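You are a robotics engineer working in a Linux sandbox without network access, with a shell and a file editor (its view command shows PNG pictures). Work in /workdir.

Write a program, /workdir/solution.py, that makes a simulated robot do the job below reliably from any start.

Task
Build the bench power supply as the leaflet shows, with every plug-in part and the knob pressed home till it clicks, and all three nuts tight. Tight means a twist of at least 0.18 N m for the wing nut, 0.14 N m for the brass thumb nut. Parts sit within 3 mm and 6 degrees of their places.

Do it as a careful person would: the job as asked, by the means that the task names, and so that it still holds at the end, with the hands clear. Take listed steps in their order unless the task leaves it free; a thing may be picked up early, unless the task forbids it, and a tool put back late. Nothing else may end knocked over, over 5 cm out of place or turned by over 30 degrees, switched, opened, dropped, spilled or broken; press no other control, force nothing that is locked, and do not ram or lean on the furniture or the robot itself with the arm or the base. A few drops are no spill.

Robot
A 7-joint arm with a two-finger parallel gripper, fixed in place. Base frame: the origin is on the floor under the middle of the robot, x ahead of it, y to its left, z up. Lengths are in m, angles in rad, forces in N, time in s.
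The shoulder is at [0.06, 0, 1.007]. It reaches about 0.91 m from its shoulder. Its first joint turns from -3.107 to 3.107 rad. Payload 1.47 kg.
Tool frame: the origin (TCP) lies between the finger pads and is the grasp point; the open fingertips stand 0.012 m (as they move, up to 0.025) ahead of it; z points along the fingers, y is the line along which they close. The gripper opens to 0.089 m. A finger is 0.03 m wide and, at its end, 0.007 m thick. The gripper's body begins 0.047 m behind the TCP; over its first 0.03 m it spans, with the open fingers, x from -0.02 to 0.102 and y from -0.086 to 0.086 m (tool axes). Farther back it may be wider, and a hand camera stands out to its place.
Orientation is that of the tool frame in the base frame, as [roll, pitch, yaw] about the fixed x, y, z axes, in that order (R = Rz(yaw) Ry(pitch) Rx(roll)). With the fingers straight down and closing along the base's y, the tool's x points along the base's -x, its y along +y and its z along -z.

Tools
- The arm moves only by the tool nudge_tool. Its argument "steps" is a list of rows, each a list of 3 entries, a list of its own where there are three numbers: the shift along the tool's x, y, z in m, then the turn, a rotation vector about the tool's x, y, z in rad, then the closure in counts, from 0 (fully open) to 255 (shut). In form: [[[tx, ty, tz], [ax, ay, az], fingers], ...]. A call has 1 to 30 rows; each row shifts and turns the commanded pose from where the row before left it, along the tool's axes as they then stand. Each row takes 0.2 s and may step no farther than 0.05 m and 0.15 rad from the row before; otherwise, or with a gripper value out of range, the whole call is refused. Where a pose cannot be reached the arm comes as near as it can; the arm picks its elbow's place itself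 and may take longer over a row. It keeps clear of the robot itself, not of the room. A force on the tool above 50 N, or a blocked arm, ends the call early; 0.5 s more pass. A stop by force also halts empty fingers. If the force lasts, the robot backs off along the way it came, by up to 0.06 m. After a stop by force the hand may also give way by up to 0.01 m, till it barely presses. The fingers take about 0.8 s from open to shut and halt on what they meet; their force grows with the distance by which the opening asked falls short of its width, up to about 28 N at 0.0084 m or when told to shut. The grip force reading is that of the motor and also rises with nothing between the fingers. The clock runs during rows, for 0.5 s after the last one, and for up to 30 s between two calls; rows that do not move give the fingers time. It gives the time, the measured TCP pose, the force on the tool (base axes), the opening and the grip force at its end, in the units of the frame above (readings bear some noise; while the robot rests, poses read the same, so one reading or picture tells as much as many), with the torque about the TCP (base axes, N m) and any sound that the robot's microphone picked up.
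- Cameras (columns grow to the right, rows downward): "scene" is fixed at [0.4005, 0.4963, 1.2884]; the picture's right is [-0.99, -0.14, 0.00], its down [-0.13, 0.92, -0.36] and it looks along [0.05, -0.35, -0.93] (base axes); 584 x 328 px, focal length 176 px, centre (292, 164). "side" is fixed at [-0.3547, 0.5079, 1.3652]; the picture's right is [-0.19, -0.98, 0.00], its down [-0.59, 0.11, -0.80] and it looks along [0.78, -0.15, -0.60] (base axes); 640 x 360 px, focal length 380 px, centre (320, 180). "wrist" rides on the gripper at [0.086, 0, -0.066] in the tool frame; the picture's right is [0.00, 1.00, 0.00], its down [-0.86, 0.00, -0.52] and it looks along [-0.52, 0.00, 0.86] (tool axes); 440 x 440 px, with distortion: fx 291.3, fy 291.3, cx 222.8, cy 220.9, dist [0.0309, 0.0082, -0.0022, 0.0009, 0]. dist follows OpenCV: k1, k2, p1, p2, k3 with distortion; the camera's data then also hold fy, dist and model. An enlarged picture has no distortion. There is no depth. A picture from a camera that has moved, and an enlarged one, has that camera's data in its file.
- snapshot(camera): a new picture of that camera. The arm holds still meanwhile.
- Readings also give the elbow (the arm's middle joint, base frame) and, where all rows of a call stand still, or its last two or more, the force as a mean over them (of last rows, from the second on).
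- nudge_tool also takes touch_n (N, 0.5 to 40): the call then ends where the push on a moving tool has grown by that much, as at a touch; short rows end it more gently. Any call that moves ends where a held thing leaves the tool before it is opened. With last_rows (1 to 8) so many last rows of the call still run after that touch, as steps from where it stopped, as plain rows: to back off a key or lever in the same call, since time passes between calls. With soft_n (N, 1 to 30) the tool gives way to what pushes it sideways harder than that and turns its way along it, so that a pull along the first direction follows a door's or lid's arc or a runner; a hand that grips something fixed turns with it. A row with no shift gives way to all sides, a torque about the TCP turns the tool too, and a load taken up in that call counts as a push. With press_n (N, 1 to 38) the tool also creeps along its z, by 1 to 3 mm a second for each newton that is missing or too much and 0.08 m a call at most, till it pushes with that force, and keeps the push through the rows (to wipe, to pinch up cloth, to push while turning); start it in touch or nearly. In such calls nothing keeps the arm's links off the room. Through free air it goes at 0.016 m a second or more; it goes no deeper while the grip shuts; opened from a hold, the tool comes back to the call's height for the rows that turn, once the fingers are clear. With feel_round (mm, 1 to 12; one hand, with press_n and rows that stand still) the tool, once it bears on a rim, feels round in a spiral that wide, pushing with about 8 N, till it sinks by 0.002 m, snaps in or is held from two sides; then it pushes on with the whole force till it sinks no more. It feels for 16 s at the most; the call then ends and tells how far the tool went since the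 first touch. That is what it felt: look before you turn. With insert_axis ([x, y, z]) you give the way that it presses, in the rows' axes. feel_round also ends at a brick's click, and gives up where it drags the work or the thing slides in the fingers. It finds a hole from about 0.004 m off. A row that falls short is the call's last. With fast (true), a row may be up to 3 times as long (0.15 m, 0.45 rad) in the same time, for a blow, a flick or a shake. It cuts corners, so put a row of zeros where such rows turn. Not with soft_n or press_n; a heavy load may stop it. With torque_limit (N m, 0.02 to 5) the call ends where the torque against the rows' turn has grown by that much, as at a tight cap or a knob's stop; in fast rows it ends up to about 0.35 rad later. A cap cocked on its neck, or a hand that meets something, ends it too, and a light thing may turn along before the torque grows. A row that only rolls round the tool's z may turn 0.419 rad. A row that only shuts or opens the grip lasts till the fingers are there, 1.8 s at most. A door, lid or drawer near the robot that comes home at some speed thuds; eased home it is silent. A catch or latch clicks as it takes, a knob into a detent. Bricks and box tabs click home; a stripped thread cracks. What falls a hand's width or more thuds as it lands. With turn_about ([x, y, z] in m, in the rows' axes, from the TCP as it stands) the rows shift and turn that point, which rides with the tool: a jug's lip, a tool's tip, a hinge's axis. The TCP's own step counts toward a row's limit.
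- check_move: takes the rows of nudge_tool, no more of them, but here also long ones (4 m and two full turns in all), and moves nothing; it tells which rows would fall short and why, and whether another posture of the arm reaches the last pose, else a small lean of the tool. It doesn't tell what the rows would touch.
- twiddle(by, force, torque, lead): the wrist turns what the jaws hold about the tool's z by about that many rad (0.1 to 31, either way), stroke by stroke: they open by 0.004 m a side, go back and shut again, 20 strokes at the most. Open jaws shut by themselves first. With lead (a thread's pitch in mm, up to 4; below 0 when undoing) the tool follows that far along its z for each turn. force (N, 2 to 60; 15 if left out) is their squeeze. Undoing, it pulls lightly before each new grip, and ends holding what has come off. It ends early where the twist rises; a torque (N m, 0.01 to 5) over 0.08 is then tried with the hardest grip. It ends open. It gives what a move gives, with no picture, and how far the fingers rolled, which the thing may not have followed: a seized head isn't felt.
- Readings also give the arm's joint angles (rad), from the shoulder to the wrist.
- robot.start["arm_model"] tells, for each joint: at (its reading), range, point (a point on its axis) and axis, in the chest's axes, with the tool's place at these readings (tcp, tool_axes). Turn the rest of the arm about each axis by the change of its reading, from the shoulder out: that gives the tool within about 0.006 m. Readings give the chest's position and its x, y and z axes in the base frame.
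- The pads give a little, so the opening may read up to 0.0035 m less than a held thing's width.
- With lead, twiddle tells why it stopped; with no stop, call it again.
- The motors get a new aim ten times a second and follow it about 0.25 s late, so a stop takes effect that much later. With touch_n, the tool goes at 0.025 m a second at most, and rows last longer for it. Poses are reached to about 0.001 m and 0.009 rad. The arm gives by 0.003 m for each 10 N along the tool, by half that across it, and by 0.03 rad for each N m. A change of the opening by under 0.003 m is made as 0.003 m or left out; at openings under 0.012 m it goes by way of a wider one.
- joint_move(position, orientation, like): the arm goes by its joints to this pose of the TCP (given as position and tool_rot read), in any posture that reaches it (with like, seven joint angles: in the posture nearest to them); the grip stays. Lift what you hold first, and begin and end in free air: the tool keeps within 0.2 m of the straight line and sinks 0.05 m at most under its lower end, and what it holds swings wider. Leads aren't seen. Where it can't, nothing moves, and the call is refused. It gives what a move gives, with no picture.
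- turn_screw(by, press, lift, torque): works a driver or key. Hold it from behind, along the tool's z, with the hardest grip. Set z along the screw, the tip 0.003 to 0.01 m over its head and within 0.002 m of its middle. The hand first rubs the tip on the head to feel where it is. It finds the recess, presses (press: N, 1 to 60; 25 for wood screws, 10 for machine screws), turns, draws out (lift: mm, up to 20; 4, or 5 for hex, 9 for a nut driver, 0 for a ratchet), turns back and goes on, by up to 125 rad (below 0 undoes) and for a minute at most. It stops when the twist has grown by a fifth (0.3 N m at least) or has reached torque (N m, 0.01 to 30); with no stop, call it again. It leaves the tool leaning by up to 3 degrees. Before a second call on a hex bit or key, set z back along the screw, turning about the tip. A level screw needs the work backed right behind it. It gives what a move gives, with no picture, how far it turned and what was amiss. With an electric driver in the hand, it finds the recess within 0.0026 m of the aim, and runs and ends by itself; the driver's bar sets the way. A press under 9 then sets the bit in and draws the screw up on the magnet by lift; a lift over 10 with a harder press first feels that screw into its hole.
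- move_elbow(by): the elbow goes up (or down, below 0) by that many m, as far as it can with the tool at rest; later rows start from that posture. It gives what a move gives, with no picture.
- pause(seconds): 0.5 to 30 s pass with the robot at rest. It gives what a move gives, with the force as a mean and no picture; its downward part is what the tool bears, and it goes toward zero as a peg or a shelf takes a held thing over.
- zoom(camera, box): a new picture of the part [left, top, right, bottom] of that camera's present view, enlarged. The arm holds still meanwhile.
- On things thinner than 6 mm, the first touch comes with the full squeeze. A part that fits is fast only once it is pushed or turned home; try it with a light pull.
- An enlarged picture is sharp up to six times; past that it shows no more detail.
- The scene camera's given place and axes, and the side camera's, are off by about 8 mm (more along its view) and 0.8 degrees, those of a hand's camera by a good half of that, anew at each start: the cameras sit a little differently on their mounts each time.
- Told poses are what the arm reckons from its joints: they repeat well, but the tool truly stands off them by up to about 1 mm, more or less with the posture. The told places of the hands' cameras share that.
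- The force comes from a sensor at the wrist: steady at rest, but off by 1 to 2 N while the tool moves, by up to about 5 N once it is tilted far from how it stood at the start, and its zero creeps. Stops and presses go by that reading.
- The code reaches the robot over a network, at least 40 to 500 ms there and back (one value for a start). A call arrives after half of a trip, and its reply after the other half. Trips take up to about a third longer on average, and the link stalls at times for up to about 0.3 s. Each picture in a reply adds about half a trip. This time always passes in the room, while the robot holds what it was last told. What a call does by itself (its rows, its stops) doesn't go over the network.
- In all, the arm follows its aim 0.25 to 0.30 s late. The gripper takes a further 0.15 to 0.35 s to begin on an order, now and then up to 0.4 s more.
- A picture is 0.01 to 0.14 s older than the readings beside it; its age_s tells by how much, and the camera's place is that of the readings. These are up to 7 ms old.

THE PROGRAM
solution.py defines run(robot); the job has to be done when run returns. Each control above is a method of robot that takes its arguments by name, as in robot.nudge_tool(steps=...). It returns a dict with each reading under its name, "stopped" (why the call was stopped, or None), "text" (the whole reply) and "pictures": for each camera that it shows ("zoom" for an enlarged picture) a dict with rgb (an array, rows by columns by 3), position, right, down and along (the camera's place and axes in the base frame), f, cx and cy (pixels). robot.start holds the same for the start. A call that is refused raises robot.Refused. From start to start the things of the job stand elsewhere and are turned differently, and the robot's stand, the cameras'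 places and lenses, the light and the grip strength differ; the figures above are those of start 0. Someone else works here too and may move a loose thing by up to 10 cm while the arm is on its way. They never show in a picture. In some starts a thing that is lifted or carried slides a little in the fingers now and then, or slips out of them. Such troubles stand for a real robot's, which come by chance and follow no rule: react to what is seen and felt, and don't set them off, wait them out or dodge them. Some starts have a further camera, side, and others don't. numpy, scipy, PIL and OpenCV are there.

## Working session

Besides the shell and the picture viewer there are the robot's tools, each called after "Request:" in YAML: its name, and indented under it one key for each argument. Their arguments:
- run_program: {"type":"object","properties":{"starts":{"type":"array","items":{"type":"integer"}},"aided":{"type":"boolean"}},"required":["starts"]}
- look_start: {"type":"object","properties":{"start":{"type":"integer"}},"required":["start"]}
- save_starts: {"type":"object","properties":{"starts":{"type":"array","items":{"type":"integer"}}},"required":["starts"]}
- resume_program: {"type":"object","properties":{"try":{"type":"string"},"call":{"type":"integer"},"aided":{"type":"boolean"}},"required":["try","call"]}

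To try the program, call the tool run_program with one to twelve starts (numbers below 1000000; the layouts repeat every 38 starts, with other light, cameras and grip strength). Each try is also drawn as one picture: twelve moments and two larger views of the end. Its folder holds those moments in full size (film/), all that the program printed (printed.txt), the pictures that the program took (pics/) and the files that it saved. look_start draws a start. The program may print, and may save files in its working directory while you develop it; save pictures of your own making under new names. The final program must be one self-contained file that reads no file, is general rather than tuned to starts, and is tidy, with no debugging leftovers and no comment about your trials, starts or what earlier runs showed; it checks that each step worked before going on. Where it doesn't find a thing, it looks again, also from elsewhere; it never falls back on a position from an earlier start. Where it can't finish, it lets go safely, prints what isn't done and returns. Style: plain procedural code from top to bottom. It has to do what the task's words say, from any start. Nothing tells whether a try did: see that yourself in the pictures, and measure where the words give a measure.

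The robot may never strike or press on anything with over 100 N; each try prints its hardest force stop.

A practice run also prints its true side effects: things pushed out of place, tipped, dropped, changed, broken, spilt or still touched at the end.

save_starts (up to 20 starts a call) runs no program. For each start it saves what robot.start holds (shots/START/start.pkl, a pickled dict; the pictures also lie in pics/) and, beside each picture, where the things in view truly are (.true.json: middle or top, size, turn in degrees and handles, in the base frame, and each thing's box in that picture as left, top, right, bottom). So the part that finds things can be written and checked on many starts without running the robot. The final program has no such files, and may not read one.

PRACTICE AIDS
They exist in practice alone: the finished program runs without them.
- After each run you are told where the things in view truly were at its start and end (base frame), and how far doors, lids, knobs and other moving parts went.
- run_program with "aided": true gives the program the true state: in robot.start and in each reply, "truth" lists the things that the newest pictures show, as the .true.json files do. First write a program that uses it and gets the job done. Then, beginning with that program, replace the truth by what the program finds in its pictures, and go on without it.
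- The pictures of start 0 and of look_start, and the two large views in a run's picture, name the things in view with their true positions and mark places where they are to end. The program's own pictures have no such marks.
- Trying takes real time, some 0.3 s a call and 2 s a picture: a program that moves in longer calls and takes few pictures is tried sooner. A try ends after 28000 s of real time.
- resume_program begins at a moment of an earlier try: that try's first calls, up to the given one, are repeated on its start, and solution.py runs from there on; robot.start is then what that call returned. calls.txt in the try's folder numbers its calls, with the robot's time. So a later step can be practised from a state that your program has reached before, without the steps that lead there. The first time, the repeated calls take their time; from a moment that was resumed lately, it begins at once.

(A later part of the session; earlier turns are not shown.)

```bash
cd /workdir; cat src/i_mount.py src/j_job.py src/z_main.py src/z_dev.py
```

```text
# ---------------------------------------------------------------- fitting the parts

# For each nut: the width gripped, the opening that clears it, the twist that it needs and the
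# twist that it is given (N m), and the angle of the steps that draw it up.
NUTS = {'wing nut': (3.0, 42.0, 0.18, 0.29, 0.1), 'thumb nut': (19.8, 25.5, 0.14, 0.21, 0.3)}


def follow_plate(job, shape, pose):
    """How a fixed shape is seen to lie from here, against where it is thought to be. The plate
    creeps under pushes, so the bench frame takes up half of what is seen."""
    view, middle, screens = look(job), tool_pose(job)[:3, 3], solids_of(others(job))
    if job['held']:
        screens += moved(job['held']['shape']['solids'], tool_pose(job) @ job['in_hand'])

    def belief(other):
        error = other @ inverse(pose)
        return np.r_[(apply(error, middle) - middle) * 0.5, rotation_vector(error) * (1000, 1000, 100)]

    shifts = lattice(*[np.arange(-12, 13) * 0.5] * 2, [0])
    scores = scan_edges(shape, [pose], shifts, view, screens)[0]
    starts = (pose, shifted(pose, shifts[scores.argmax()]))
    fits = [fit_edges(shape, start, [view], (1.5, 1.0, 0.8, 0.7), screens, belief) for start in starts]
    confirmed, length, found = max(((*edge_support(shape, fit, [view], screens), fit) for fit in fits),
                                   key=lambda rated: rated[0])
    error = found @ inverse(pose)
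    debug('  local', np.round(apply(error, middle) - middle, 2), np.round(np.degrees(rotation_vector(error)), 2), round(confirmed), round(length))
    debug_shot('local', view, shape, found, screens)
    if confirmed < max(40, 0.45 * length):
        return frame()
    half = frame(middle, turn(UP, np.degrees(rotation_vector(error)[2]) / 2)) @ frame(-middle)
    half = shifted(half, (apply(error, middle) - middle) * (0.5, 0.5, 0))
    move_frame(job, half)
    return inverse(half) @ error


def press(job, force, rows=6, **options):
    """Pushes down and eases off again. Under load the arm skids outward; it is aimed against that."""
    inward = unit((shoulder(job) - tool_pose(job)[:3, 3]) * [1, 1, 0])
    way = (job['aim'][:3, :3].T @ unit(0.2 * inward * (force > 12) - UP)).tolist()
    nudge(job, still(job, rows), press_n=force, insert_axis=way, **options)
    debug_rep(job, 'press %s %s' % (force, options))
    nudge(job, still(job, 5), press_n=2, insert_axis=way)
    debug_rep(job, 'ease')


def lower_in(job, move, entry, slack):
    """Lowers the held part to within slack of the goal of the move; it meets its stud, socket or
    holder at entry above that goal. Where it stands on the rim it is felt in, or aimed anew."""
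    part, holding = move['part'], move['purpose'] == 'hold'
    first = entry - (0 if holding else part['shape']['corners'][:, 2].min())
    for attempt in range(3):
        go(job, raised(move['pose'] @ inverse(job['in_hand']), first + 12), height_maps(job))
        check_hold(job)
        end, drop = end_of(job, move)
        end = follow_plate(job, *((job['holders'], frame()) if holding else (job['sockets'], job['board']))) @ end
        travel(job, raised(end, first + 8))
        short, _ = creep(job, end, UP, (first + 4, max(entry + 2, drop + 3), drop or -2.5))
        depth = max(slack, drop + min(slack, 2.5))
        if depth < short < entry + 0.5:
            short, _ = creep(job, end, UP, (drop or -2.5,), 8.0)
        if depth < short < entry + 3.5:
            press(job, 9, feel_round=2.0 + attempt)
        *aside, short = (tool_pose(job) - end)[:3, 3]
        debug('  in', attempt, round(short, 2), 'drop', drop, np.round(aside, 2))
        if short <= depth and np.linalg.norm(aside) < 5:
            return
        creep(job, raised(job['aim'], max(first + 4 - short, 3)), -UP, (0,), 12.0)
        if job['slid'] and attempt:
            break
    raise Setback(f'the {part["name"]} does not go into its place')


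def put_in_holder(job, move):
    lower_in(job, move, 6.0, 1.8)
    release(job, move['gaps'][1])
    move['part']['pose'][2, 3] = move['pose'][2, 3]


def mount(job, move):
    """Brings the held part onto its stud or into its socket; a plug is pressed home at once."""
    part, clicks = move['part'], job['clicks']
    if part['fixing'] == 'screw':
        lower_in(job, dict(move, pose=raised(move['pose'], -2.5)), 2.5, 1.7)
        if (move['pose'] - tool_pose(job) @ job['in_hand'])[2, 3] > 5.5 and not job['slid']:
            raise Setback(f'the {part["name"]} slid down its stud and caught no thread')
    else:
        lower_in(job, move, part['entry'], part['shape']['slack'] if part['fixing'] == 'plug' else 2.5)
    for options in (dict(soft_n=3), dict(feel_round=2.0)):
        if part['fixing'] == 'plug' and move['drop'] == 0 and job['clicks'] == clicks:
            press(job, 23, **options)
    release(job, move['gaps'][1])
    part.update(placed=True, done=part['fixing'] == 'plug' and job['clicks'] > clicks)
    part['pose'] = seated_pose(job, part, part['pose'], part['fixing'] == 'screw')


def seated_pose(job, part, pose, keep_height=False):
    """The part's pose on its seat that is nearest to this pose."""
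    seat = job['board'] @ part['seat']
    if keep_height:
        seat[2, 3] = pose[2, 3]
    if part['shape']['spins'] and part['shape']['symmetry']:
        return seat @ frame(axes=turn(UP, np.degrees(np.arctan2(pose[1, 0], pose[0, 0]))))
    return max(spun(part['shape'], seat), key=lambda like: like[:3, 0] @ pose[:3, 0])


def stand_over(job, part, height, gap, yaws):
    """Brings the fingers, pointing down and this far apart, over the part's axis, turned to it by
    one of the yaws; gives the tool's pose with their tips at the height on the part."""
    maps, job['gap'] = height_maps(job, part), gap
    tools = np.array([part['pose'] @ frame(UP * (height + tip_depth(gap)), turn(UP, yaw) @ DOWN) for yaw in yaws])
    risks = np.minimum(crowding(maps, tools, gap, 1.0), 1) - 0.02 * tools[:, :3, 0] @ tool_pose(job)[:3, 0]
    for tool in tools[np.argsort(risks)]:
        if posture(job, tool) is not None:
            go(job, raised(tool, part['shape']['corners'][:, 2].max() - height + 10), height_maps(job))
            return follow_plate(job, job['sockets'], job['board']) @ tool
    raise Setback(f'the {part["name"]} is out of reach')


def push_home(job, part):
    """Presses a plug that stands in its socket with the shut fingertips, till it clicks."""
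    clicks = job['clicks']
    tool = stand_over(job, part, part['shape']['corners'][:, 2].max(), 0.0, (0, 90, 180, 270))
    if not creep(job, tool, UP, (6, -3))[1]:
        raise Setback(f'the {part["name"]} is not felt in its socket')
    for force in (26, 36):
        if job['clicks'] == clicks:
            press(job, force)
    high = (tool_pose(job) - tool)[2, 3]
    debug('  pushed', round(high, 2), job['clicks'] - clicks)
    travel(job, raised(tool, 15), stride=8.0)
    if job['clicks'] == clicks and not -1.2 < high < 0.7:
        part.update(pose=raised(part['pose'], high), placed=False)
        raise Setback(f'the {part["name"]} did not click; it stands {high:.1f} mm high')


def roll(job, angle, lift=0.0, **options):
    count = int(abs(angle) / 0.4) + 1
    row = [[0, 0, -lift / count / 1000], [0, 0, angle / count], counts(job['gap'])]
    return nudge(job, [row] * count, **options)


def grip_nut(job, part):
    """Shuts the fingers on the nut; gives the twist that was read with nothing in them."""
    width, idle = NUTS[part['name']][0], job['reply']['wrist_torque'][2]
    gap = set_gap(job, 0.0)
    if not max(width - 4.5, 1) < gap < width + 3:
        raise Setback(f'the fingers closed to {gap:.0f} mm on the {part["name"]}')
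    return idle


def tighten(job, part):
    """Runs a nut down its stud by strokes that keep the wrist well within its range, and then draws
    it up by small steps. The fingers follow the wings down; a thumb nut is taken just above the panel."""
    width, clear, needed, wanted, step = NUTS[part['name']]
    winged, rise = part['shape']['symmetry'] > 0, (part['pose'] - job['board'] @ part['seat'])[2, 3]
    tool = stand_over(job, part, 10 if winged else 3.5 - rise, clear, range(0, 360, 180 if winged else 30))
    tool = raised(tool, tip_depth(width) - tip_depth(clear))
    if creep(job, tool, UP, (4, 0), 3.0)[0] > 3:
        raise Setback(f'a finger met something at the {part["name"]}')
    idle, twists, turned = [grip_nut(job, part)], [0.0] * 3, 0.0
    in_hand = inverse(tool_pose(job)) @ part['pose']
    while sorted(twists)[-2] < wanted and turned < 75 and len(twists) < 60:
        room = 2.3 - job['reply']['joint angles'][6]
        if room < 0.4:
            set_gap(job, clear)
            mend_aim(job)
            roll(job, -np.pi if winged else -4.6, 0.0 if winged else (tool - job['aim'])[2, 3])
            idle.append(grip_nut(job, part))
        elif max(twists[-4:]) > 0.05:
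            roll(job, step)
            twists.append(job['reply']['wrist_torque'][2] - np.mean(idle))
        else:
            turned += room
            if roll(job, room, press_n=2, torque_limit=0.11):
                twists.append(0.11)
        debug_rep(job, 'turn %.1f' % turned)
        part['pose'] = seated_pose(job, part, tool_pose(job) @ in_hand, True)
    set_gap(job, clear)
    travel(job, raised(tool_pose(job), 25), stride=8.0)
    reached = sorted(twists)[-2]
    debug('  twists', np.array(twists), np.array(idle), round(reached, 3))
    if reached < needed + 0.04:
        raise Setback(f'the {part["name"]} took a twist of only {reached:.2f} N m')
    part['pose'] = seated_pose(job, part, part['pose'])


def seen_on_seat(job, part, views):
    """What merit() makes of the part on its stud or in its socket, if the views show it there."""
    shape, screens = part['shape'], moved(SOCKETS, job['board']) + solids_of(others(job, part))
    if not views:
        return None
    seats = spun(shape, job['board'] @ part['seat'])[:12 if shape['spins'] and shape['symmetry'] else 1]
    seats = seats if part['pose'] is None else [seated_pose(job, part, part['pose'])]
    rises = lattice([0], [0], np.arange(-1.5, part['entry'], 0.4))
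    scores = sum(scan_edges(shape, seats, rises, view, near(screens, seats[0][:3, 3], 60)) for view in views)
    i, j = np.unravel_index((scores * (1 - 0.01 * rises[:, 2])).argmax(), scores.shape)
    start = shifted(seats[i], rises[j])

    def guided(pose):
        return np.r_[(pose - start)[:3, 3] * (2, 2, 0.5), level(pose) / 30]

    pose = fit_edges(shape, start, views, (1.2, 0.8, 0.6), screens, guided)
    expect_others(job, part, views)
    found = merit(shape, pose, views, screens)
    debug_found('seat', job, part, found, views, start)
    debug('  rise', round(pose[2, 3] - seats[0][2, 3], 2))
    return found if found['edges'] > (0.5 if found['colour'] > -0.3 else 0.63) else None


def confirm(job, part):
    """Checks by eye that the part lies on its seat, from more sides if there is doubt."""
    seat = job['board'] @ part['seat']
    middle, radius = apply(seat, part['shape']['middle']), part['shape']['radius']
    views = []
    for bearing in (None, 90, -90):
        if bearing is None:
            travel(job, raised(job['aim'], 25))
        else:
            go_to_see(job, middle, 150 + radius, bearing, 35, height_maps(job))
        views.append(look(job, middle, radius + 12))
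        found = seen_on_seat(job, part, views)
        if found and abs(found['pose'][2, 3] - seat[2, 3]) < 2:
            return
    if not found:
        raise Setback(f'the {part["name"]} is not seen on its seat')
    part.update(pose=found['pose'], placed=part['fixing'] == 'screw')
    raise Setback(f'the {part["name"]} stands {part["pose"][2, 3] - seat[2, 3]:.0f} mm above its seat')


# ---------------------------------------------------------------- the job

PATIENCE = 8


def review(job, views):
    """Finds the loose parts in the views anew, as any of them may have been moved."""
    for part in job['parts']:
        shown = [] if part['pose'] is None or part['placed'] else seeing(views, middle_of(part))
        if len(shown) > 1:
            expect_others(job, part, shown)
            found = rate(job, part, part['pose'], shown, False)
            if not convincing(job, part, found, 0.55):
                found = find_part(job, part, views, middle_of(part)[:2] - 120, middle_of(part)[:2] + 120)
                debug_found('review', job, part, found, views)
                if convincing(job, part, found, 0.55):
                    note_pose(job, part, found['pose'])
    job['felt'] = []


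def search(job, part):
    """Looks for a part round the place where it was last, then all over the desk from more sides."""
    last, seat = part['last'], part['seat'][:3, 3]
    bearings = np.roll([(-90, 90), (0, 180), (-135, 45), (-45, 135)], -part['searches'], 0)
    part.update(searches=part['searches'] + 1, sought=True)
    nearby = [np.clip(last * (1, 1, 0), (-330, 40, 0), (520, 170, 0))]
    for number, (zones, sides) in enumerate(zip([nearby, ZONES, FAR_ZONES, FAR_ZONES], bearings)):
        views = [view for middle in zones for view in survey_views(job, middle, sides)]
        on_seat = np.linalg.norm((last - seat)[:2]) < 30 and seen_on_seat(job, part, seeing(views, seat))
        finds = [find_part(job, part, views, *bounds) for bounds in ((last[:2] - 50, last[:2] + 50), DESK)]
        for f in finds: debug_found('search', job, part, f, views)
        finds = [found for found in finds if convincing(job, part, found, 0.58 - 0.045 * number)]
        found = max(finds, key=lambda found: found['total'], default=None)
        if on_seat and (not found or on_seat['total'] > 0.8 * found['total']):
            part.update(pose=on_seat['pose'], placed=True)
        elif found:
            note_pose(job, part, found['pose'])
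        if part['pose'] is not None:
            return review(job, views)
    raise Setback(f'the {part["name"]} is nowhere to be seen')


def rise_clear(job):
    """Lifts the hand straight up, gently at first, till nothing is near it."""
    job['aim'] = tool_pose(job)
    rise = np.clip(15 - headroom(height_maps(job)[9.0], job['aim'], hand_points(job)), 15, 90)
    if creep(job, raised(job['aim'], rise), -UP, (0,), 12.0)[1]:
        raise Setback('the hand is held back')


def let_go(job):
    """After a setback: puts down what is held and gets the open hand clear."""
    part = job['held']
    if part:
        try:
            rise_clear(job)
            put_aside(job)
        except Setback as setback:
            debug('SETBACK in let_go', setback)
            if job['held']:
                job['held'] = None
                lose(part, apply(tool_pose(job) @ job['in_hand'], part['shape']['middle']))
    gap = job['reply']['finger_gap'] * 1000
    if job['gap'] < max(gap - 1, 1):
        set_gap(job, gap + 6)
    rise_clear(job)


def next_step(job, part):
    """Does the next thing that the part needs. Any part that is lost is sought first."""
    lost = [p for p in job['parts'] if p['pose'] is None and (p is part or not p['sought'])]
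    if lost:
        search(job, lost[0])
    elif not part['placed']:
        move = approach(job, part)
        if move['purpose'] == 'drag':
            return drag(job, move)
        take(job, move)
        move['part']['shifts'] += move['purpose'] == 'shift'
        move['part']['failed'].append(move['end'][:3, :3])
        {'mount': mount, 'hold': put_in_holder}.get(move['purpose'], set_down)(job, move)
        move['part']['failed'].pop()
    else:
        try:
            for step in {'plug': [push_home], 'screw': [tighten, confirm], 'slide': [confirm]}[part['fixing']]:
                step(job, part)
        except Setback:
            if part['placed']:
                lose(part, middle_of(part))
            raise
        part['done'] = True


def fit(job, part):
    """Takes a part through all its steps, and starts anew from what is seen after each setback."""
    setbacks, upset, job['floor'] = 0, False, floor_of(job)
    for _ in range(30):
        try:
            if upset:
                let_go(job)
            next_step(job, part)
            upset = False
        except (Setback, job['robot'].Refused, ValueError) as setback:
            debug('SETBACK', part['name'], setback, '' if isinstance(setback, Setback) else 'CRASH ' + __import__('traceback').format_exc()); debug_save(job, 'setback')
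            print(f'{part["name"]}: {setback}')
            setbacks, upset = setbacks + 1, True
        if part['done']:
            debug_save(job, part['name'])
            return
        if setbacks == PATIENCE:
            break
    raise Setback(f'the {part["name"]} could not be fitted')


def finish(job):
    """Lets go, lifts the hand well clear and tells what is not done."""
    try:
        let_go(job)
        travel(job, raised(job['aim'], 60))
    except Setback as setback:
        print(f'While drawing back: {setback}')
    missing = [part['name'] for part in job['parts'] if not part['done']]
    print('Not done: ' + ', '.join(missing) if missing else 'The power supply is built.')


def run(robot):
    robot = Counted(robot)
    job = debug_load(robot, STATE) if STATE else new_job(robot)
    try:
        if not STATE:
            find_bench(job)
            calibrate(job)
            survey(job)
            debug_save(job, 'survey')
        for part in job['parts']:
            if not part['done']:
                fit(job, part)
    except Setback as setback:
        print(f'Stopped: {setback}')
    finish(job)
    debug_save(job, 'end')


PLAIN_NUDGE, DROPS = nudge, []


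def nudge(job, rows, **options):
    part = job['held']
    number = part and [p is part for p in job['parts']].index(True)
    if part and number in DROPS and not options and sum(np.hypot(*(job['aim'][:2, :3] @ r[0])) > 0.008 for r in rows) >= 4:
        DROPS.remove(number)
        k = int(RNG.integers(0, min(4, len(rows) - 3)))
        job.update(held=None, gap=job['move']['width'] + 10)
        PLAIN_NUDGE(job, rows[:k] + [[r[0], r[1], counts(job['gap'])] for r in rows[k:k + 3]] + still(job, 2))
        lose(part, apply(tool_pose(job) @ job['in_hand'], part['shape']['middle']))
        raise Setback('DROPPED on purpose')
    return PLAIN_NUDGE(job, rows, **options)


def run(robot):
    import traceback
    global RNG
    key = round(robot.start['position'][0], 4)
    DROPS.extend(PLAN.get(KEYS.get(key), []))
    RNG = np.random.default_rng(int(key * 1e4) + SEED)
    wanted = ONLY.get(KEYS.get(key), range(20))
    robot = Counted(robot)
    job = debug_load(robot, STATE) if STATE else new_job(robot)
    try:
        if not STATE:
            find_bench(job)
            calibrate(job)
            survey(job)
            debug_save(job, 'survey')
        skipped = 0
        for number, part in enumerate(job['parts']):
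            if not part['done'] and number in wanted and skipped < 2 and time.time() - T0 < LIMIT:
                try:
                    fit(job, part)
                except Setback as setback:
                    print(f'Skipped: {setback}')
                    skipped += 1
                    let_go(job)
    except Setback as setback:
        print(f'Stopped: {setback}')
    except Exception:
        debug('CRASH', traceback.format_exc()); print('CRASH')
    finish(job)
    debug_save(job, 'end')
KEYS = {x: s for s, x in enumerate([0.4469, 0.4215, 0.398, 0.4737, 0.3571, 0.4226, 0.462, 0.3823, 0.4499, 0.4099, 0.2615, 0.1357, 0.4543, 0.3587, 0.1107, 0.3723, 0.3886, 0.2368, 0.3694, 0.3785])}
PATIENCE, LIMIT, SEED, ONLY = 6, 5200, 0, {}
PLAN = {}
```

```bash
cd /workdir; cat src/d_find.py src/f_look.py
```

```text
# ---------------------------------------------------------------- finding a shape by its colours

# How each material looks, from shade to gleam, in a picture where the plate is PLATE.
PLATE = np.array([125.0, 145.0, 165.0])
LOOKS = {
    'plate': [(42, 48, 53), (125, 145, 165), (160, 184, 205)],
    'mat': [(42, 58, 46), (108, 152, 128), (135, 190, 158)],
    'wood': [(75, 56, 36), (200, 159, 109), (250, 208, 150)],
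    'board': [(80, 48, 20), (197, 120, 46), (222, 133, 30), (150, 88, 22), (175, 112, 64), (235, 160, 98)],
    'black': [(48, 36, 26), (12, 11, 9), (50, 50, 50), (106, 103, 103)],
    'hole': [(10, 9, 7), (40, 36, 22), (100, 96, 88)],
    'core': [(110, 42, 5), (60, 18, 3), (18, 15, 13), (88, 84, 87)],
    'white': [(66, 67, 62), (130, 125, 110), (162, 158, 147), (255, 250, 244), (310, 310, 305)],
    'ivory': [(100, 70, 40), (147, 125, 90), (230, 225, 207), (290, 288, 275), (130, 125, 105)],
    'steel': [(45, 45, 42), (120, 112, 92), (190, 180, 160), (330, 330, 330), (200, 205, 210),
              (95, 110, 120), (50, 60, 62)],
    'red': [(65, 28, 29), (142, 38, 34), (255, 72, 60), (190, 78, 78), (255, 110, 105), (295, 190, 190)],
    'rubber': [(65, 28, 22), (188, 90, 76), (235, 130, 115)],
    'copper': [(79, 51, 41), (45, 24, 12), (95, 39, 9), (193, 87, 27), (260, 165, 95)],
    'orange': [(85, 46, 30), (180, 104, 68), (150, 80, 32), (280, 165, 72), (300, 190, 95), (275, 220, 172),
               (250, 184, 132), (318, 166, 44), (287, 140, 21), (122, 53, 6)],
    'yellow': [(88, 74, 32), (230, 202, 110), (268, 243, 97), (305, 270, 155), (245, 236, 170),
               (240, 238, 138), (365, 293, 60), (232, 189, 50), (110, 88, 18)],
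    'brass': [(48, 33, 8), (62, 62, 28), (90, 80, 38), (215, 162, 48), (250, 195, 66), (290, 260, 115),
              (330, 330, 270), (257, 241, 131), (293, 220, 67), (236, 160, 15)],
    'green': [(32, 54, 35), (60, 97, 63), (110, 198, 108), (120, 202, 128), (160, 240, 170)],
    'card': [(30, 48, 26), (55, 106, 69), (95, 155, 108), (120, 165, 138)],
    'blue': [(27, 41, 58), (43, 68, 105), (66, 108, 184), (90, 132, 208), (138, 175, 238)],
    'purple': [(36, 29, 47), (75, 57, 96), (156, 104, 200), (172, 106, 220), (175, 128, 215), (215, 170, 250)],
}
MATERIALS = list(LOOKS)
BACKGROUNDS = ('wood', 'mat', 'plate', 'board')


def likelihoods(gain):
    """For 32 levels of red, green and blue, the log-likelihood of each material, in tenths."""
    levels = lattice(*[np.arange(32) * 8 + 3.5] * 3)[:, [1, 0, 2]].T
    terms = np.vstack([levels, np.sum(levels ** 2, 0), np.ones(32 ** 3)]).astype('f4')
    table = []
    for looks in LOOKS.values():
        chain = np.vstack([np.linspace(a, b, int(np.abs(np.subtract(a, b)).max() / 9) + 2)
                           for a, b in zip(looks, looks[1:])])
        chain = np.minimum(chain * gain, 252)
        spread = 5.5 + 0.03 * chain.max(1, keepdims=True)
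        factors = np.c_[-2 * chain, np.ones(len(chain)), np.sum(chain ** 2, 1)] / spread ** 2
        table.append(-5 * (factors.astype('f4') @ terms).min(0))
    return np.clip(np.round(table), -80, 0).astype('i1')


def silhouette(view, solid):
    """The corners, in pixels, of as much of a solid as lies before the camera, or None."""
    corners = np.vstack([solid['low'], solid['high']])
    depth = (corners - view['camera'][:3, 3]) @ view['camera'][:3, 2] - 15
    front, back = depth > 0, depth <= 0
    if front.any():
        share = (depth[front, None] / (depth[front, None] - depth[back]))[..., None]
        cuts = corners[front, None] * (1 - share) + corners[back] * share
        pixels = project(view, np.vstack([corners[front], cuts.reshape(-1, 3)]))[0]
        if (pixels.max(0) > 0).all() and (pixels.min(0) < view['rgb'].shape[1::-1]).all():
            return cv2.convexHull(np.round(pixels).astype('i4'))
    return None


def paint(view, picture, solids, value):
    for corners in (silhouette(view, solid) for solid in solids):
        if corners is not None:
            cv2.fillConvexPoly(picture, corners, value)
    return picture


def explain(view, explained, mask, colour):
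    """Notes that this colour is to be expected in and round the mask."""
    at = np.flatnonzero(cv2.dilate(mask, np.ones((5, 5))))
    fits = view['table'][MATERIALS.index(colour), view['levels'].flat[at]] if colour in LOOKS else -10
    explained.flat[at] = np.maximum(explained.flat[at], fits)


def read_colours(job, view):
    """Sets the view's colour table, for the exposure that the bench's own surfaces show."""
    ground = np.full(view['rgb'].shape[:2], 255, 'u1')
    for solid in GROUND + moved(BOARD, job['board']):
        paint(view, ground, [solid], MATERIALS.index(solid['colour']))
    sight = np.zeros_like(ground)
    sight[1:-1, 1:-1] = 1
    paint(view, sight, view['screens'], 0)
    tone, ratios = blurred(view['rgb']), [np.ones(1)]
    for name in BACKGROUNDS:
        shown = tone[::3, ::3][(ground + 1)[::3, ::3] * sight[::3, ::3] == MATERIALS.index(name) + 1]
        ratio = shown / LOOKS[name][1] / job['cast']
        ratios.append(ratio[ratio.max(1) < 1.3 * ratio.min(1), 1])
    gain = job['cast'] * np.median(np.concatenate(ratios))
    table, levels = likelihoods(gain), (tone.astype('u2') // 8) @ np.array([1024, 32, 1], 'u2')
    view.update(table=table, levels=levels, sight=sight,
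                bare=np.where(ground == 255, -10, np.maximum(table.max(0) - 25, -40)[levels]))
    for name in BACKGROUNDS:
        explain(view, view['bare'], (ground == MATERIALS.index(name)).astype('u1'), name)


def expect(job, view, solids):
    """Sets, for each pixel, how well the bench and these solids explain it."""
    if 'table' not in view:
        read_colours(job, view)
    view['explained'] = view['bare'].copy()
    for colour in {s['colour'] for s in solids}:
        mask = paint(view, np.zeros_like(view['sight']), [s for s in solids if s['colour'] == colour], 1)
        if mask.any():
            explain(view, view['explained'], mask, colour)


def evidence(view, points, materials):
    """How much each point's pixel speaks for its material, and whether it is in sight."""
    pixels = project(view, points)[0] + 0.5
    height, width = view['levels'].shape
    at = (np.clip(pixels[..., 1], 0, height - 1).astype('i4') * width
          + np.clip(pixels[..., 0], 0, width - 1).astype('i4'))
    fits = view['table'].take(view['levels'].take(at) + materials * np.int32(32 ** 3))
    return np.maximum(fits - view['explained'].take(at), -25) * np.float32(0.1), view['sight'].take(at)


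def colour_scores(shape, poses, views):
    """The evidence over the shape's silhouette at each pose, and the silhouette's area (mm2)."""
    own_points, own_areas, materials = shape['faces']
    turned = np.swapaxes(poses[:, :3, :3], 1, 2).astype('f4')
    points, areas = own_points @ turned + poses[:, None, :3, 3].astype('f4'), own_areas @ turned
    score = area = count = 0.0
    for view in views:
        rays = view['camera'][:3, 3].astype('f4') - points
        facing = np.einsum('ijk,ijk->ij', areas, rays) * view['range'] ** 2
        facing /= np.linalg.norm(rays.mean(1, keepdims=True), axis=2) ** 3
        value, in_sight = evidence(view, points, materials)
        weight = np.maximum(facing, 0) * in_sight
        if len(poses) == 1:
            eye = apply(inverse(poses[0]), view['camera'][:3, 3])
            weight *= ~hidden(shape['solids'], own_points + 0.1 * unit(own_areas), eye)
        score, area, count = score + weight * value, area + weight, count + in_sight
    count = np.maximum(count, 1)
    return np.sum(score / count, 1), np.sum(area / count, 1)


def jiggle(poses, centre, shifts, turns):
    """Copies of each pose, shifted at random and turned at random about the shape's centre."""
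    random = np.random.default_rng(int(abs(poses.sum()) * 1e3))
    poses = np.repeat(poses[:, None], 24, 1)
    sizes = random.uniform(0.2, 1, (*poses.shape[:2], 1)) * (np.arange(24) > 0)[:, None]
    spin = Rotation.from_rotvec((random.normal(size=(*poses.shape[:2], 3)) * sizes
                                 * np.radians(turns)).reshape(-1, 3)).as_matrix()
    pivots = poses[..., :3, :3] @ centre + poses[..., :3, 3]
    poses[..., :3, :3] = spin.reshape(*poses.shape[:2], 3, 3) @ poses[..., :3, :3]
    poses[..., :3, 3] = (pivots + random.normal(size=pivots.shape) * sizes * shifts
                         - poses[..., :3, :3] @ centre)
    return poses


def climb(poses, centre, score, shifts, turns, rounds=12):
    """Random hill climbing from each of the poses."""
    for size in np.geomspace(1, 0.2, rounds):
        tries = jiggle(poses, centre, np.multiply(shifts, size), np.multiply(turns, size))
        scores = score(tries.reshape(-1, 4, 4)).reshape(len(poses), -1)
        poses = tries[np.arange(len(poses)), scores.argmax(1)]
    return poses, scores.max(1)


def resting_turns(shape):
    """One rotation for each side that the shape can rest on, the upright one first."""
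    ups = [(0, 0, 1), (0, 0, -1), (0, 1, 0), (1, 0, 0), (0, -1, 0), (-1, 0, 0)]
    ups = ups[:{0: 3, 1: 6, 2: 4}[shape['symmetry']]]
    turns = [np.eye(3), turn((1, 0, 0), 180), *[swing(up, UP) for up in ups[2:]]]
    return turns[:1] + turns[2:] if shape['reversible'] else turns


def likely_places(shape, views, floor, low, high):
    """Up to four places within the bounds where the shape's main colour is seen."""
    xs, ys = np.arange(low[0], high[0], 2.0), np.arange(low[1], high[1], 2.0)
    grid = lattice(xs, ys, [0])
    grid[:, 2] = height_at(floor[0], grid) + min(shape['radius'] / 2, 14)
    total, count = np.zeros(len(grid)), 0.5
    for view in views:
        value, in_sight = evidence(view, grid, MATERIALS.index(shape['colour']))
        total, count = total + np.maximum(value, -0.3) * in_sight, count + in_sight
    heat = cv2.GaussianBlur((total / count).reshape(len(ys), len(xs)), (0, 0), min(shape['radius'] / 5, 6))
    peaks = np.flatnonzero((heat == cv2.dilate(heat, np.ones((13, 13)))) & (heat > max(0.1, 0.3 * heat.max())))
    return grid[peaks[np.argsort(-heat.flat[peaks])[:4]]]


def seeing(views, point):
    return [v for v in views if within(v, project(v, point)[0], -30)
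            and not hidden(FURNITURE, point[None], v['camera'][:3, 3])]


def resting_scores(shape, poses, views, floor):
    """The colour evidence, less a penalty for sinking into the floor or floating over it."""
    gap = np.maximum(-headroom(floor[0], poses, shape['body']), headroom(floor[1], poses, shape['hull']))
    return colour_scores(shape, poses, views)[0] - np.maximum(gap - 1, 0) * shape['radius'] * 2


def flat_poses(shape, place, views, floor):
    """The likely poses of a shape that lies flat near a place, as score, side and pose."""
    def score(poses):
        return resting_scores(shape, poses, views, floor)

    starts, sides, mark = [], [], np.array(shape.get('mark', shape['middle']))
    for side, rest in enumerate(resting_turns(shape) + [swing(up, UP) for up in shape['tilts']]):
        yaws = range(0, 360, 20) if shape['symmetry'] or abs(rest[2, 2]) < 0.9 else [0]
        poses = np.array([frame(place + (x, y, 0), turn(UP, yaw) @ rest) @ frame(-mark)
                          for yaw in yaws for x in (-6, 0, 6) for y in (-6, 0, 6)])
        poses[:, 2, 3] -= headroom(floor[0], poses, shape['body'])
        scores = score(poses).reshape(len(yaws), 9)
        best = scores.max(1)
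        peaks = np.flatnonzero((best >= np.roll(best, 1)) & (best >= np.roll(best, -1)))
        for i in sorted(peaks, key=lambda i: -best[i])[:4]:
            starts.append(poses[9 * i + scores[i].argmax()])
            sides.append(side)
    poses, scores = climb(np.array(starts), mark, score, 3.0, (0, 0, 10), 7)
    return list(zip(scores, sides, poses))


def in_holder(pose):
    return pose[2, 2] > 0.95 and inside(HOLDERS, apply(pose, [(0, 0, -4)])).any()


def bearing_points(shape, pose):
    """The points that a shape may rest on; in a holder its pins bear nothing."""
    return shape['body' if in_holder(pose) else 'hull']


def at_rest(shape, pose, floor, flat):
    """A belief that the shape stays on what is under it, and with the same side up if it is flat."""
    points = bearing_points(shape, pose)
    under = height_at(floor[0], apply(pose, points))

    def belief(other):
        gap = (apply(other, points)[:, 2] - under).min()
        return np.r_[3 * gap / np.hypot(1, gap / 6), (other[2, :3] - pose[2, :3]) * 1000 * flat]
    return belief


def merit(shape, pose, views, screens, flat=True):
    """Colour and edge evidence for a pose, as shares of what could be had, and in all."""
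    score, area = np.ravel(colour_scores(shape, pose[None], views))
    confirmed, length = edge_support(shape, pose, views, screens)
    colour, edges = score / (area + 1) / 2.5, confirmed / (length + 1)
    size = min(area, 3300) ** 0.5 * (confirmed / len(views)) ** 0.25
    return dict(pose=pose, colour=colour, edges=edges, flat=flat,
                total=size * (colour + 0.3) * (edges if flat else edges - 0.045))


def refine(shape, start, views, floor, screens, flat):
    """The pose that a rough one leads to, lying flat or leaning."""
    def score(poses):
        return resting_scores(shape, poses, views, floor)

    pose = climb(start[None], shape['middle'], score, 2.0, (0, 0, 4) if flat else 5, 7)[0][0]
    pose = fit_edges(shape, pose, views, (1.8, 1.2, 0.9, 0.7) if flat else (3, 2.2, 1.6, 1.2, 0.9, 0.7),
                     screens, at_rest(shape, pose, floor, flat))
    return merit(shape, pose, views, screens, flat)


def leanings(shape, pose):
    """The pose, tipped by a good bit in each of four ways."""
    middle = apply(pose, shape['middle'])
    along = unit(pose[:3, 2] * [1, 1, 0] if abs(pose[2, 2]) < 0.7 else pose[:3, 0] * [1, 1, 0])
    return [frame(middle, turn(axis, angle)) @ frame(-middle) @ pose
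            for axis in (along, np.cross(UP, along)) for angle in (-24, 24)]


def swivelled(job, part, pose, views):
    """Fits of a lying part from the yaws that its edges suggest; a stubby one's colours tell little."""
    shape, middle = part['shape'], apply(pose, part['shape']['middle'])
    views, screens = seeing(views, middle) or views, screens_round(job, part, middle)
    poses = np.array([frame(middle, turn(UP, yaw)) @ frame(-middle) @ pose for yaw in range(0, 360, 8)])
    shifts = lattice(*[np.arange(-10, 11) * 0.4] * 2, [0])
    scores = sum(scan_edges(shape, poses, shifts, view, screens) for view in views[-3:])
    best = scores.max(1)
    peaks = np.flatnonzero((best >= np.roll(best, 1)) & (best >= np.roll(best, -1)))
    starts = [shifted(poses[i], shifts[scores[i].argmax()]) for i in peaks[np.argsort(-best[peaks])[:5]]]
    fits = [fit_edges(shape, start, views, (1.2, 0.9, 0.7), screens, at_rest(shape, start, job['floor'], True))
            for start in starts]
    return [merit(shape, fit, views, screens) for fit in fits]


def laid_flat(job, shape, pose, eye):
    """The pose, levelled and moved along the line of sight till it lies on the bare ground."""
< truncated lines 285-323 >
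...     found += [(score, (number, side), pose)
                  for score, side, pose in flat_poses(shape, place, seeing(views, place) or views, job['floor'])]
    found.sort(key=lambda f: -f[0])
    chosen, tried = [], []
    for score, side, pose in found:
        if score > max(0, 0.5 * found[0][0]) and tried.count(side) < 2 and len(tried) < 9:
            chosen.append(pose)
            tried += [side] * (1 if shape['symmetry'] else 2)
    if part['pose'] is not None and seeing(views, middle_of(part)):
        chosen.append(part['pose'])
    rated = sorted((rate(job, part, pose, views) for pose in chosen), key=lambda r: -r['total'])
    lying = [r for r in rated[:4] if abs(r['pose'][2, 2]) < 0.3]
    if lying and shape['spins'] and rated[0]['edges'] < 0.85:
        rated = sorted(rated + swivelled(job, part, lying[0]['pose'], views), key=lambda r: -r['total'])
    for first in rated[:4]:
        if first['total'] > 0.7 * rated[0]['total'] and not (in_holder(first['pose']) and first['edges'] > 0.6):
            low = laid_flat(job, shape, first['pose'], np.mean([view['camera'][:3, 3] for view in views], 0))
            rated += [rate(job, part, low, views)] if (first['pose'] - low)[2, 3] > 1.5 else []
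            tipped = leanings(shape, first['pose']) if rated[0]['edges'] < 0.68 else []
            rated += [rate(job, part, pose, views, False) for pose in (first['pose'], *tipped)]
    return max(rated, key=lambda r: r['total'], default=None)


# ---------------------------------------------------------------- looking

def camera_of(job, told):
    return inverse(job['bench']) @ told @ job['mount']


def make_view(job, picture, distance):
    axes = Rotation.from_matrix(np.array([picture['right'], picture['down'], picture['along']]).T)
    told = frame(np.array(picture['position']) * 1000, axes.as_matrix())
    gap = job['reply']['finger_gap'] * 1000
    return dict(rgb=picture['rgb'], f=picture['f'], told=told, range=distance, camera=camera_of(job, told),
                centre=np.array([picture['cx'], picture['cy']]) - 0.5,
                screens=moved(finger_solids(gap), tool_pose(job)))


def look(job, target=None, radius=None):
    """An enlarged picture of the hand's camera, of all within the radius round the target."""
    lens = job['lens']
    size = lens['rgb'].shape[0]
    half, middle, distance = size / 2, np.array([size, size]) / 2, 450.0
    if target is not None:
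        x, y, z = apply(inverse(tool_pose(job) @ LENS @ job['mount']), target)
        distance = float(np.linalg.norm([x, y, z]))
        half = np.clip(lens['f'] * radius * distance / z ** 2, size / 12, half)
        middle = np.clip(np.array([x, y]) * lens['f'] / z + [lens['cx'], lens['cy']], half, size - half)
    (left, top), side = (middle - half).astype(int).tolist(), int(2 * half)
    picture = job['robot'].zoom(camera='wrist', box=[left, top, left + side, top + side])['pictures']['zoom']
    job['tool'] = shifted(job['tool'], np.array(picture['position']) * 1000 - apply(job['tool'], LENS[:3, 3]))
    return make_view(job, picture, distance)


def viewpoint(target, eye, heading, dip=8.0):
    """The tool pose that puts the camera at the eye, on the heading's side of the hand."""
    along = unit(target - eye)
    right = unit(np.cross(along, heading))
    axes = np.array([right, np.cross(along, right), along]).T @ turn((1, 0, 0), -dip)
    return frame(eye, axes) @ inverse(LENS)


def go_to_see(job, target, distance, bearing, slant, maps, heading=None):
    """Brings the camera near the wanted line of sight; bearing 0 is from beyond the target."""
    outward = unit((target - shoulder(job)) * [1, 1, 0])
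    wanted = turn(UP, bearing) @ (outward * np.sin(np.radians(slant)) + UP * np.cos(np.radians(slant)))
    side = (bearing + 180) % 360 - 180
    headings = [turn(UP, yaw) @ outward
                for yaw in (np.clip(side, -110, 110) if slant > 25 else 0, np.clip(side, -50, 50), 0)]
    for retreat in (0.0, 0.15, -0.15, 0.3, -0.3, 0.45, 0.6):
        eye = target + unit(wanted - outward * retreat) * distance
        for ahead in headings if heading is None else [heading, *headings]:
            pose = viewpoint(target, eye, ahead)
            if headroom(maps[9.0], pose, hand_points(job)) > 20 and posture(job, pose, fold=2.72) is not None:
                with suppress(NoWay):
                    return go(job, pose, maps)
    raise Setback('no place to look from')


def oblongs_in(view):
    """Poses that the board would have if it were one of the large orange oblongs in the view, the
    neatest first. The camera's colour cast is not known yet, so several depths of orange are tried."""
    red, green, blue = np.moveaxis(blurred(view['rgb']) + 5, 2, 0)
    eye, axes, found = view['camera'][:3, 3], view['camera'][:3, :3], []
    for depth in (1.7, 2.1, 2.6, 3.2, 3.9):
        orange = ((red > depth * blue) & (red > 1.15 * green) & (green > 1.2 * blue)).astype('u1')
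        orange = cv2.morphologyEx(orange, cv2.MORPH_CLOSE, np.ones((5, 5)))
        for contour in cv2.findContours(orange, cv2.RETR_EXTERNAL, cv2.CHAIN_APPROX_NONE)[0]:
            if cv2.contourArea(contour) > 5000 and within(view, contour, 2).all():
                rays = np.c_[(contour[:, 0] - view['centre']) / view['f'], np.ones(len(contour))] @ axes.T
                rim = (1000 * rays[:, :2] / -rays[:, 2:]).astype('f4')
                middle, sides, angle = cv2.minAreaRect(rim)
                place = eye + np.r_[middle, -1000] * (262 + 164) / sum(sides)
                if 1.46 < max(sides) / min(sides) < 1.74:
                    found.append((cv2.contourArea(rim) / np.prod(sides),
                                  frame(place, turn(UP, angle + 90 * (sides[1] > sides[0])))))
    return [pose for fill, pose in sorted(found, key=lambda f: -f[0]) if fill > 0.7]


def level(pose):
    return pose[:2, 2] * 2000


def align(job, shape, pose, views, shift, yaw):
    """Fits a level shape whose pose is known to within about this shift (mm) and yaw (degrees)."""
    for view in views:
        expect(job, view, [])
    poses, scores = climb(np.array([pose] * 4), shape['middle'], lambda p: colour_scores(shape, p, views)[0],
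                          shift, (0, 0, yaw), 16)
    return fit_edges(shape, poses[scores.argmax()], views, (2, 1.5, 1, 0.8), belief=level)


def move_frame(job, change, views=()):
    """Takes a pose of the bench frame as its new origin."""
    job['bench'], job['aim'] = job['bench'] @ change, inverse(change) @ job['aim']
    for view in views:
        view.update(screens=moved(view['screens'], inverse(change)), camera=camera_of(job, view['told']))
        view.pop('table', None)


def recognise_board(job, board):
    """Makes the board the origin of the bench frame, if its sockets are where they belong. The plate
    on either side of it tells the camera's colour cast."""
    view, sockets, before, guesses = look(job, board[:3, 3], 170), job['sockets'], job['bench'], []
    beside = lattice(np.r_[-176:-146:3, 149:179:3], np.arange(-80, 81, 4), [-12])
    plate = np.median(colours_along(view, project(view, apply(board, beside))[0][None], 0.7)[0], 0) / PLATE
    job['cast'] = plate / plate[1]
    for yaw in (0, 180):
        guess = before @ board @ frame(axes=turn(UP, yaw)) @ frame(-BOARD_MIDDLE)
        move_frame(job, inverse(job['bench']) @ guess, [view])
        pose = align(job, sockets, frame(), [view], 6.0, 1.5)
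        guesses.append((merit(sockets, pose, [view], [])['colour'], guess @ pose))
    share, best = max(guesses, key=lambda g: g[0])
    debug('board', [round(g[0], 2) for g in guesses])
    move_frame(job, inverse(job['bench']) @ (best if share > 0.4 else before))
    return share > 0.4


def find_bench(job):
    """Looks round from high up till the board is seen."""
    centre = shoulder(job)
    for radius, height in ((470, 260), (380, 330), (560, 220)):
        for bearing in (22, 60, -20, -65):
            outward = turn(UP, bearing) @ [1, 0, 0]
            eye = centre + outward * (radius - 60) + UP * height
            pose = viewpoint(centre + outward * radius - UP * 250, eye, outward)
            angles = posture(job, pose, fold=2.72)
            if angles is None:
                continue
            lift = centre[2] + 80 - tool_pose(job)[2, 3]
            if lift > 0:
                travel(job, raised(tool_pose(job), lift))
            if swing_to(job, pose, angles) and any(recognise_board(job, board) for board in oblongs_in(look(job))[:3]):
                job['skyline'] = widen(job['ground'], 45)
                return
    raise Setback('the board is nowhere to be seen')


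def fit_mount(job, views):
    """Finds the camera's error on its mount and the board's pose that make the views agree.
    Each view may also be shifted a little, as the arm's own error differs with its posture."""
    sockets = job['sockets']
    poses = [align(job, sockets, frame(), [view], 6.0, 1.0) for view in views]
    stiffness = np.r_[[0.2] * 3, [60] * 3, [0.2] * 3, [60] * 3, [2.0] * 3 * len(views)]
    for reach in (20.0, 3.0, 2.0, 2.0, 1.5, 1.0, 0.8):
        matches = [match_edges(sockets, p, v, min(reach, 1.0), v['screens']) for p, v in zip(poses, views)]

        def placed(x):
            return [v['camera'] @ inverse(twist(x[6:12])) @ inverse(v['camera']) @ shifted(twist(x[:6]), s)
                    for v, s in zip(views, x[12:].reshape(-1, 3))]

        step = solve(lambda x: np.concatenate([misfit(m, p) for m, p in zip(matches, placed(x))]),
                     np.concatenate([m['strength'] * m['length'] for m in matches]), len(stiffness), reach,
                     lambda x: np.r_[x * stiffness, 20 * level(job['bench'] @ twist(x[:6]))])
        job['mount'] = job['mount'] @ twist(step[6:12])
        move_frame(job, twist(step[:6]), views)
        poses = [frame(shift) for shift in step[12:].reshape(-1, 3)]
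    support = [edge_share(sockets, pose, [view]) for pose, view in zip(poses, views)]
    debug('calibrate', np.round(support, 2), np.round(job['mount'][:3, 3], 2), np.round(np.degrees(rotation_vector(job['mount'])), 2), np.round(job['bench'][:3, 3], 2), np.round(np.degrees(rotation_vector(job['bench'])), 2), np.round(np.linalg.norm(step[12:].reshape(-1, 3), axis=1), 2))
    return np.median(support) > 0.6 and np.median(np.abs(step[12:])) < 1.0


def calibrate(job):
    """Looks at the board from all sides, to learn how the camera sits on its mount."""
    maps = height_maps(job)
    for distance in (290, 320, 260):
        views = []
        for bearing, slant in ((0, 0), (100, 42), (60, 30), (180, 15), (-60, 30), (-100, 42)):
            go_to_see(job, BOARD_MIDDLE, distance, bearing, slant, maps)
            views.append(look(job, BOARD_MIDDLE, 125))
        if fit_mount(job, views):
            return
    raise Setback('the views of the board do not agree')


def fit_plate(job, views):
    """Makes the plate the origin of the bench frame; the board has some play on it."""
    plate = align(job, job['holders'], frame(), views, 1.5, 1.0)
    plate[2, 3] = 0.0
    debug('plate', np.round(plate[:3, 3], 2), np.round(np.degrees(rotation_vector(plate)), 2), round(np.divide(*edge_support(job['holders'], plate, views)), 2))
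    move_frame(job, plate, views)
    job['board'] = inverse(plate)
    job['floor'] = floor_of(job)


ZONES = np.array([(-285, 100, 0), (10, 100, 0), (325, 100, 0)], float)
FAR_ZONES = np.array([(-300, 60, 0), (0, 140, 0), (300, 140, 0), (560, 40, 0)], float)
DESK = ((-445, -85), (720, 280))

# The order in which parts are sought, the plainest first, and the stretch of x to try first.
SEARCH = {
    'meter panel': (-110, 110),
    **dict.fromkeys(['transformer', 'rubber pad', 'clamp disc', 'rectifier', 'yellow fuse', 'red fuse',
                     'knob', 'wing nut'], (-445, -100)),
    **dict.fromkeys(['regulator card', 'capacitor', 'purple relay', 'orange relay', 'white relay',
                     'terminal block', 'thumb nut', 'spacer'], (100, 520)),
}


def survey_views(job, middle, bearings):
    """Pictures of a third of the desk, in four tiles from each of the sides."""
    maps, views = height_maps(job), []
    for bearing in bearings:
        go_to_see(job, middle, 420, bearing, 17, maps, heading=(0, 1, 0))
        views += [look(job, middle + (x, y, 0), 108) for x in (-92, 92) for y in (-92, 92)]
    return views


def convincing(job, part, found, edges=0.45):
    """Whether what was found has the part's edges and colours, and is not in the place of another."""
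    if found is None or found['edges'] < edges or found['colour'] < np.clip(0.8 - 1.5 * found['edges'], -0.4, -0.1):
        return False
    points = apply(found['pose'], part['shape']['body'])
    solids = near(solids_of(others(job, part)), points.mean(0), 100)
    return inside(solids, points, -1.0).mean() < 0.1 and height_at(job['ground'], points.mean(0)) < 1


def note_pose(job, part, pose):
    """Notes where a loose part is; one that seems to float or sink a little is on what is under it."""
    gap = float(headroom(job['floor'][0], pose, bearing_points(part['shape'], pose)))
    part['pose'] = raised(pose, -gap if -2.5 < gap < 6.5 else 0)


def survey(job):
    """Finds the plate and the parts, each first on its own side and then anywhere."""
    views = [survey_views(job, middle, (-90, 90)) for middle in ZONES]
    fit_plate(job, sum(views, []))
    for anywhere in (False, True):
        for part in sorted(job['parts'], key=lambda p: list(SEARCH).index(p['name'])):
            left, right = (DESK[0][0], DESK[1][0]) if anywhere else SEARCH[part['name']]
            if part['pose'] is None:
                shown = [v for middle, some in zip(ZONES, views) if left < middle[0] < right for v in some]
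                found = find_part(job, part, shown, (left, DESK[0][1]), (right, DESK[1][1]))
                debug_found('survey', job, part, found, shown)
                part['last'] = np.array([(left + right) / 2, 100, 0])
                if convincing(job, part, found):
                    note_pose(job, part, found['pose'])


def new_job(robot):
    """All that is known about the job. The told places of the tool and of its camera differ by an
    offset; the camera's are the ones used."""
    ground = draw_heights(np.full(MAP_SIZE, DESK_TOP, 'f4'), GROUND + FURNITURE)
    lens, told = robot.start['pictures']['wrist'], told_pose(robot.start)
    offset = np.array(lens['position']) * 1000 - apply(told, LENS[:3, 3])
    return dict(robot=robot, reply=robot.start, arm=arm_model(robot.start), lens=lens, offset=offset,
                tool=shifted(told, offset), aim=shifted(told, offset), gap=OPEN, held=None, clicks=0,
                bench=frame(), board=frame(), mount=frame(), cast=np.ones(3), parts=make_parts(),
                sockets=make_shape(SOCKETS, 2.5, 3000), holders=make_shape(HOLDERS, 2.0, 1500),
                ground=ground, skyline=np.full(MAP_SIZE, -1e4, 'f4'), felt=[])
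```

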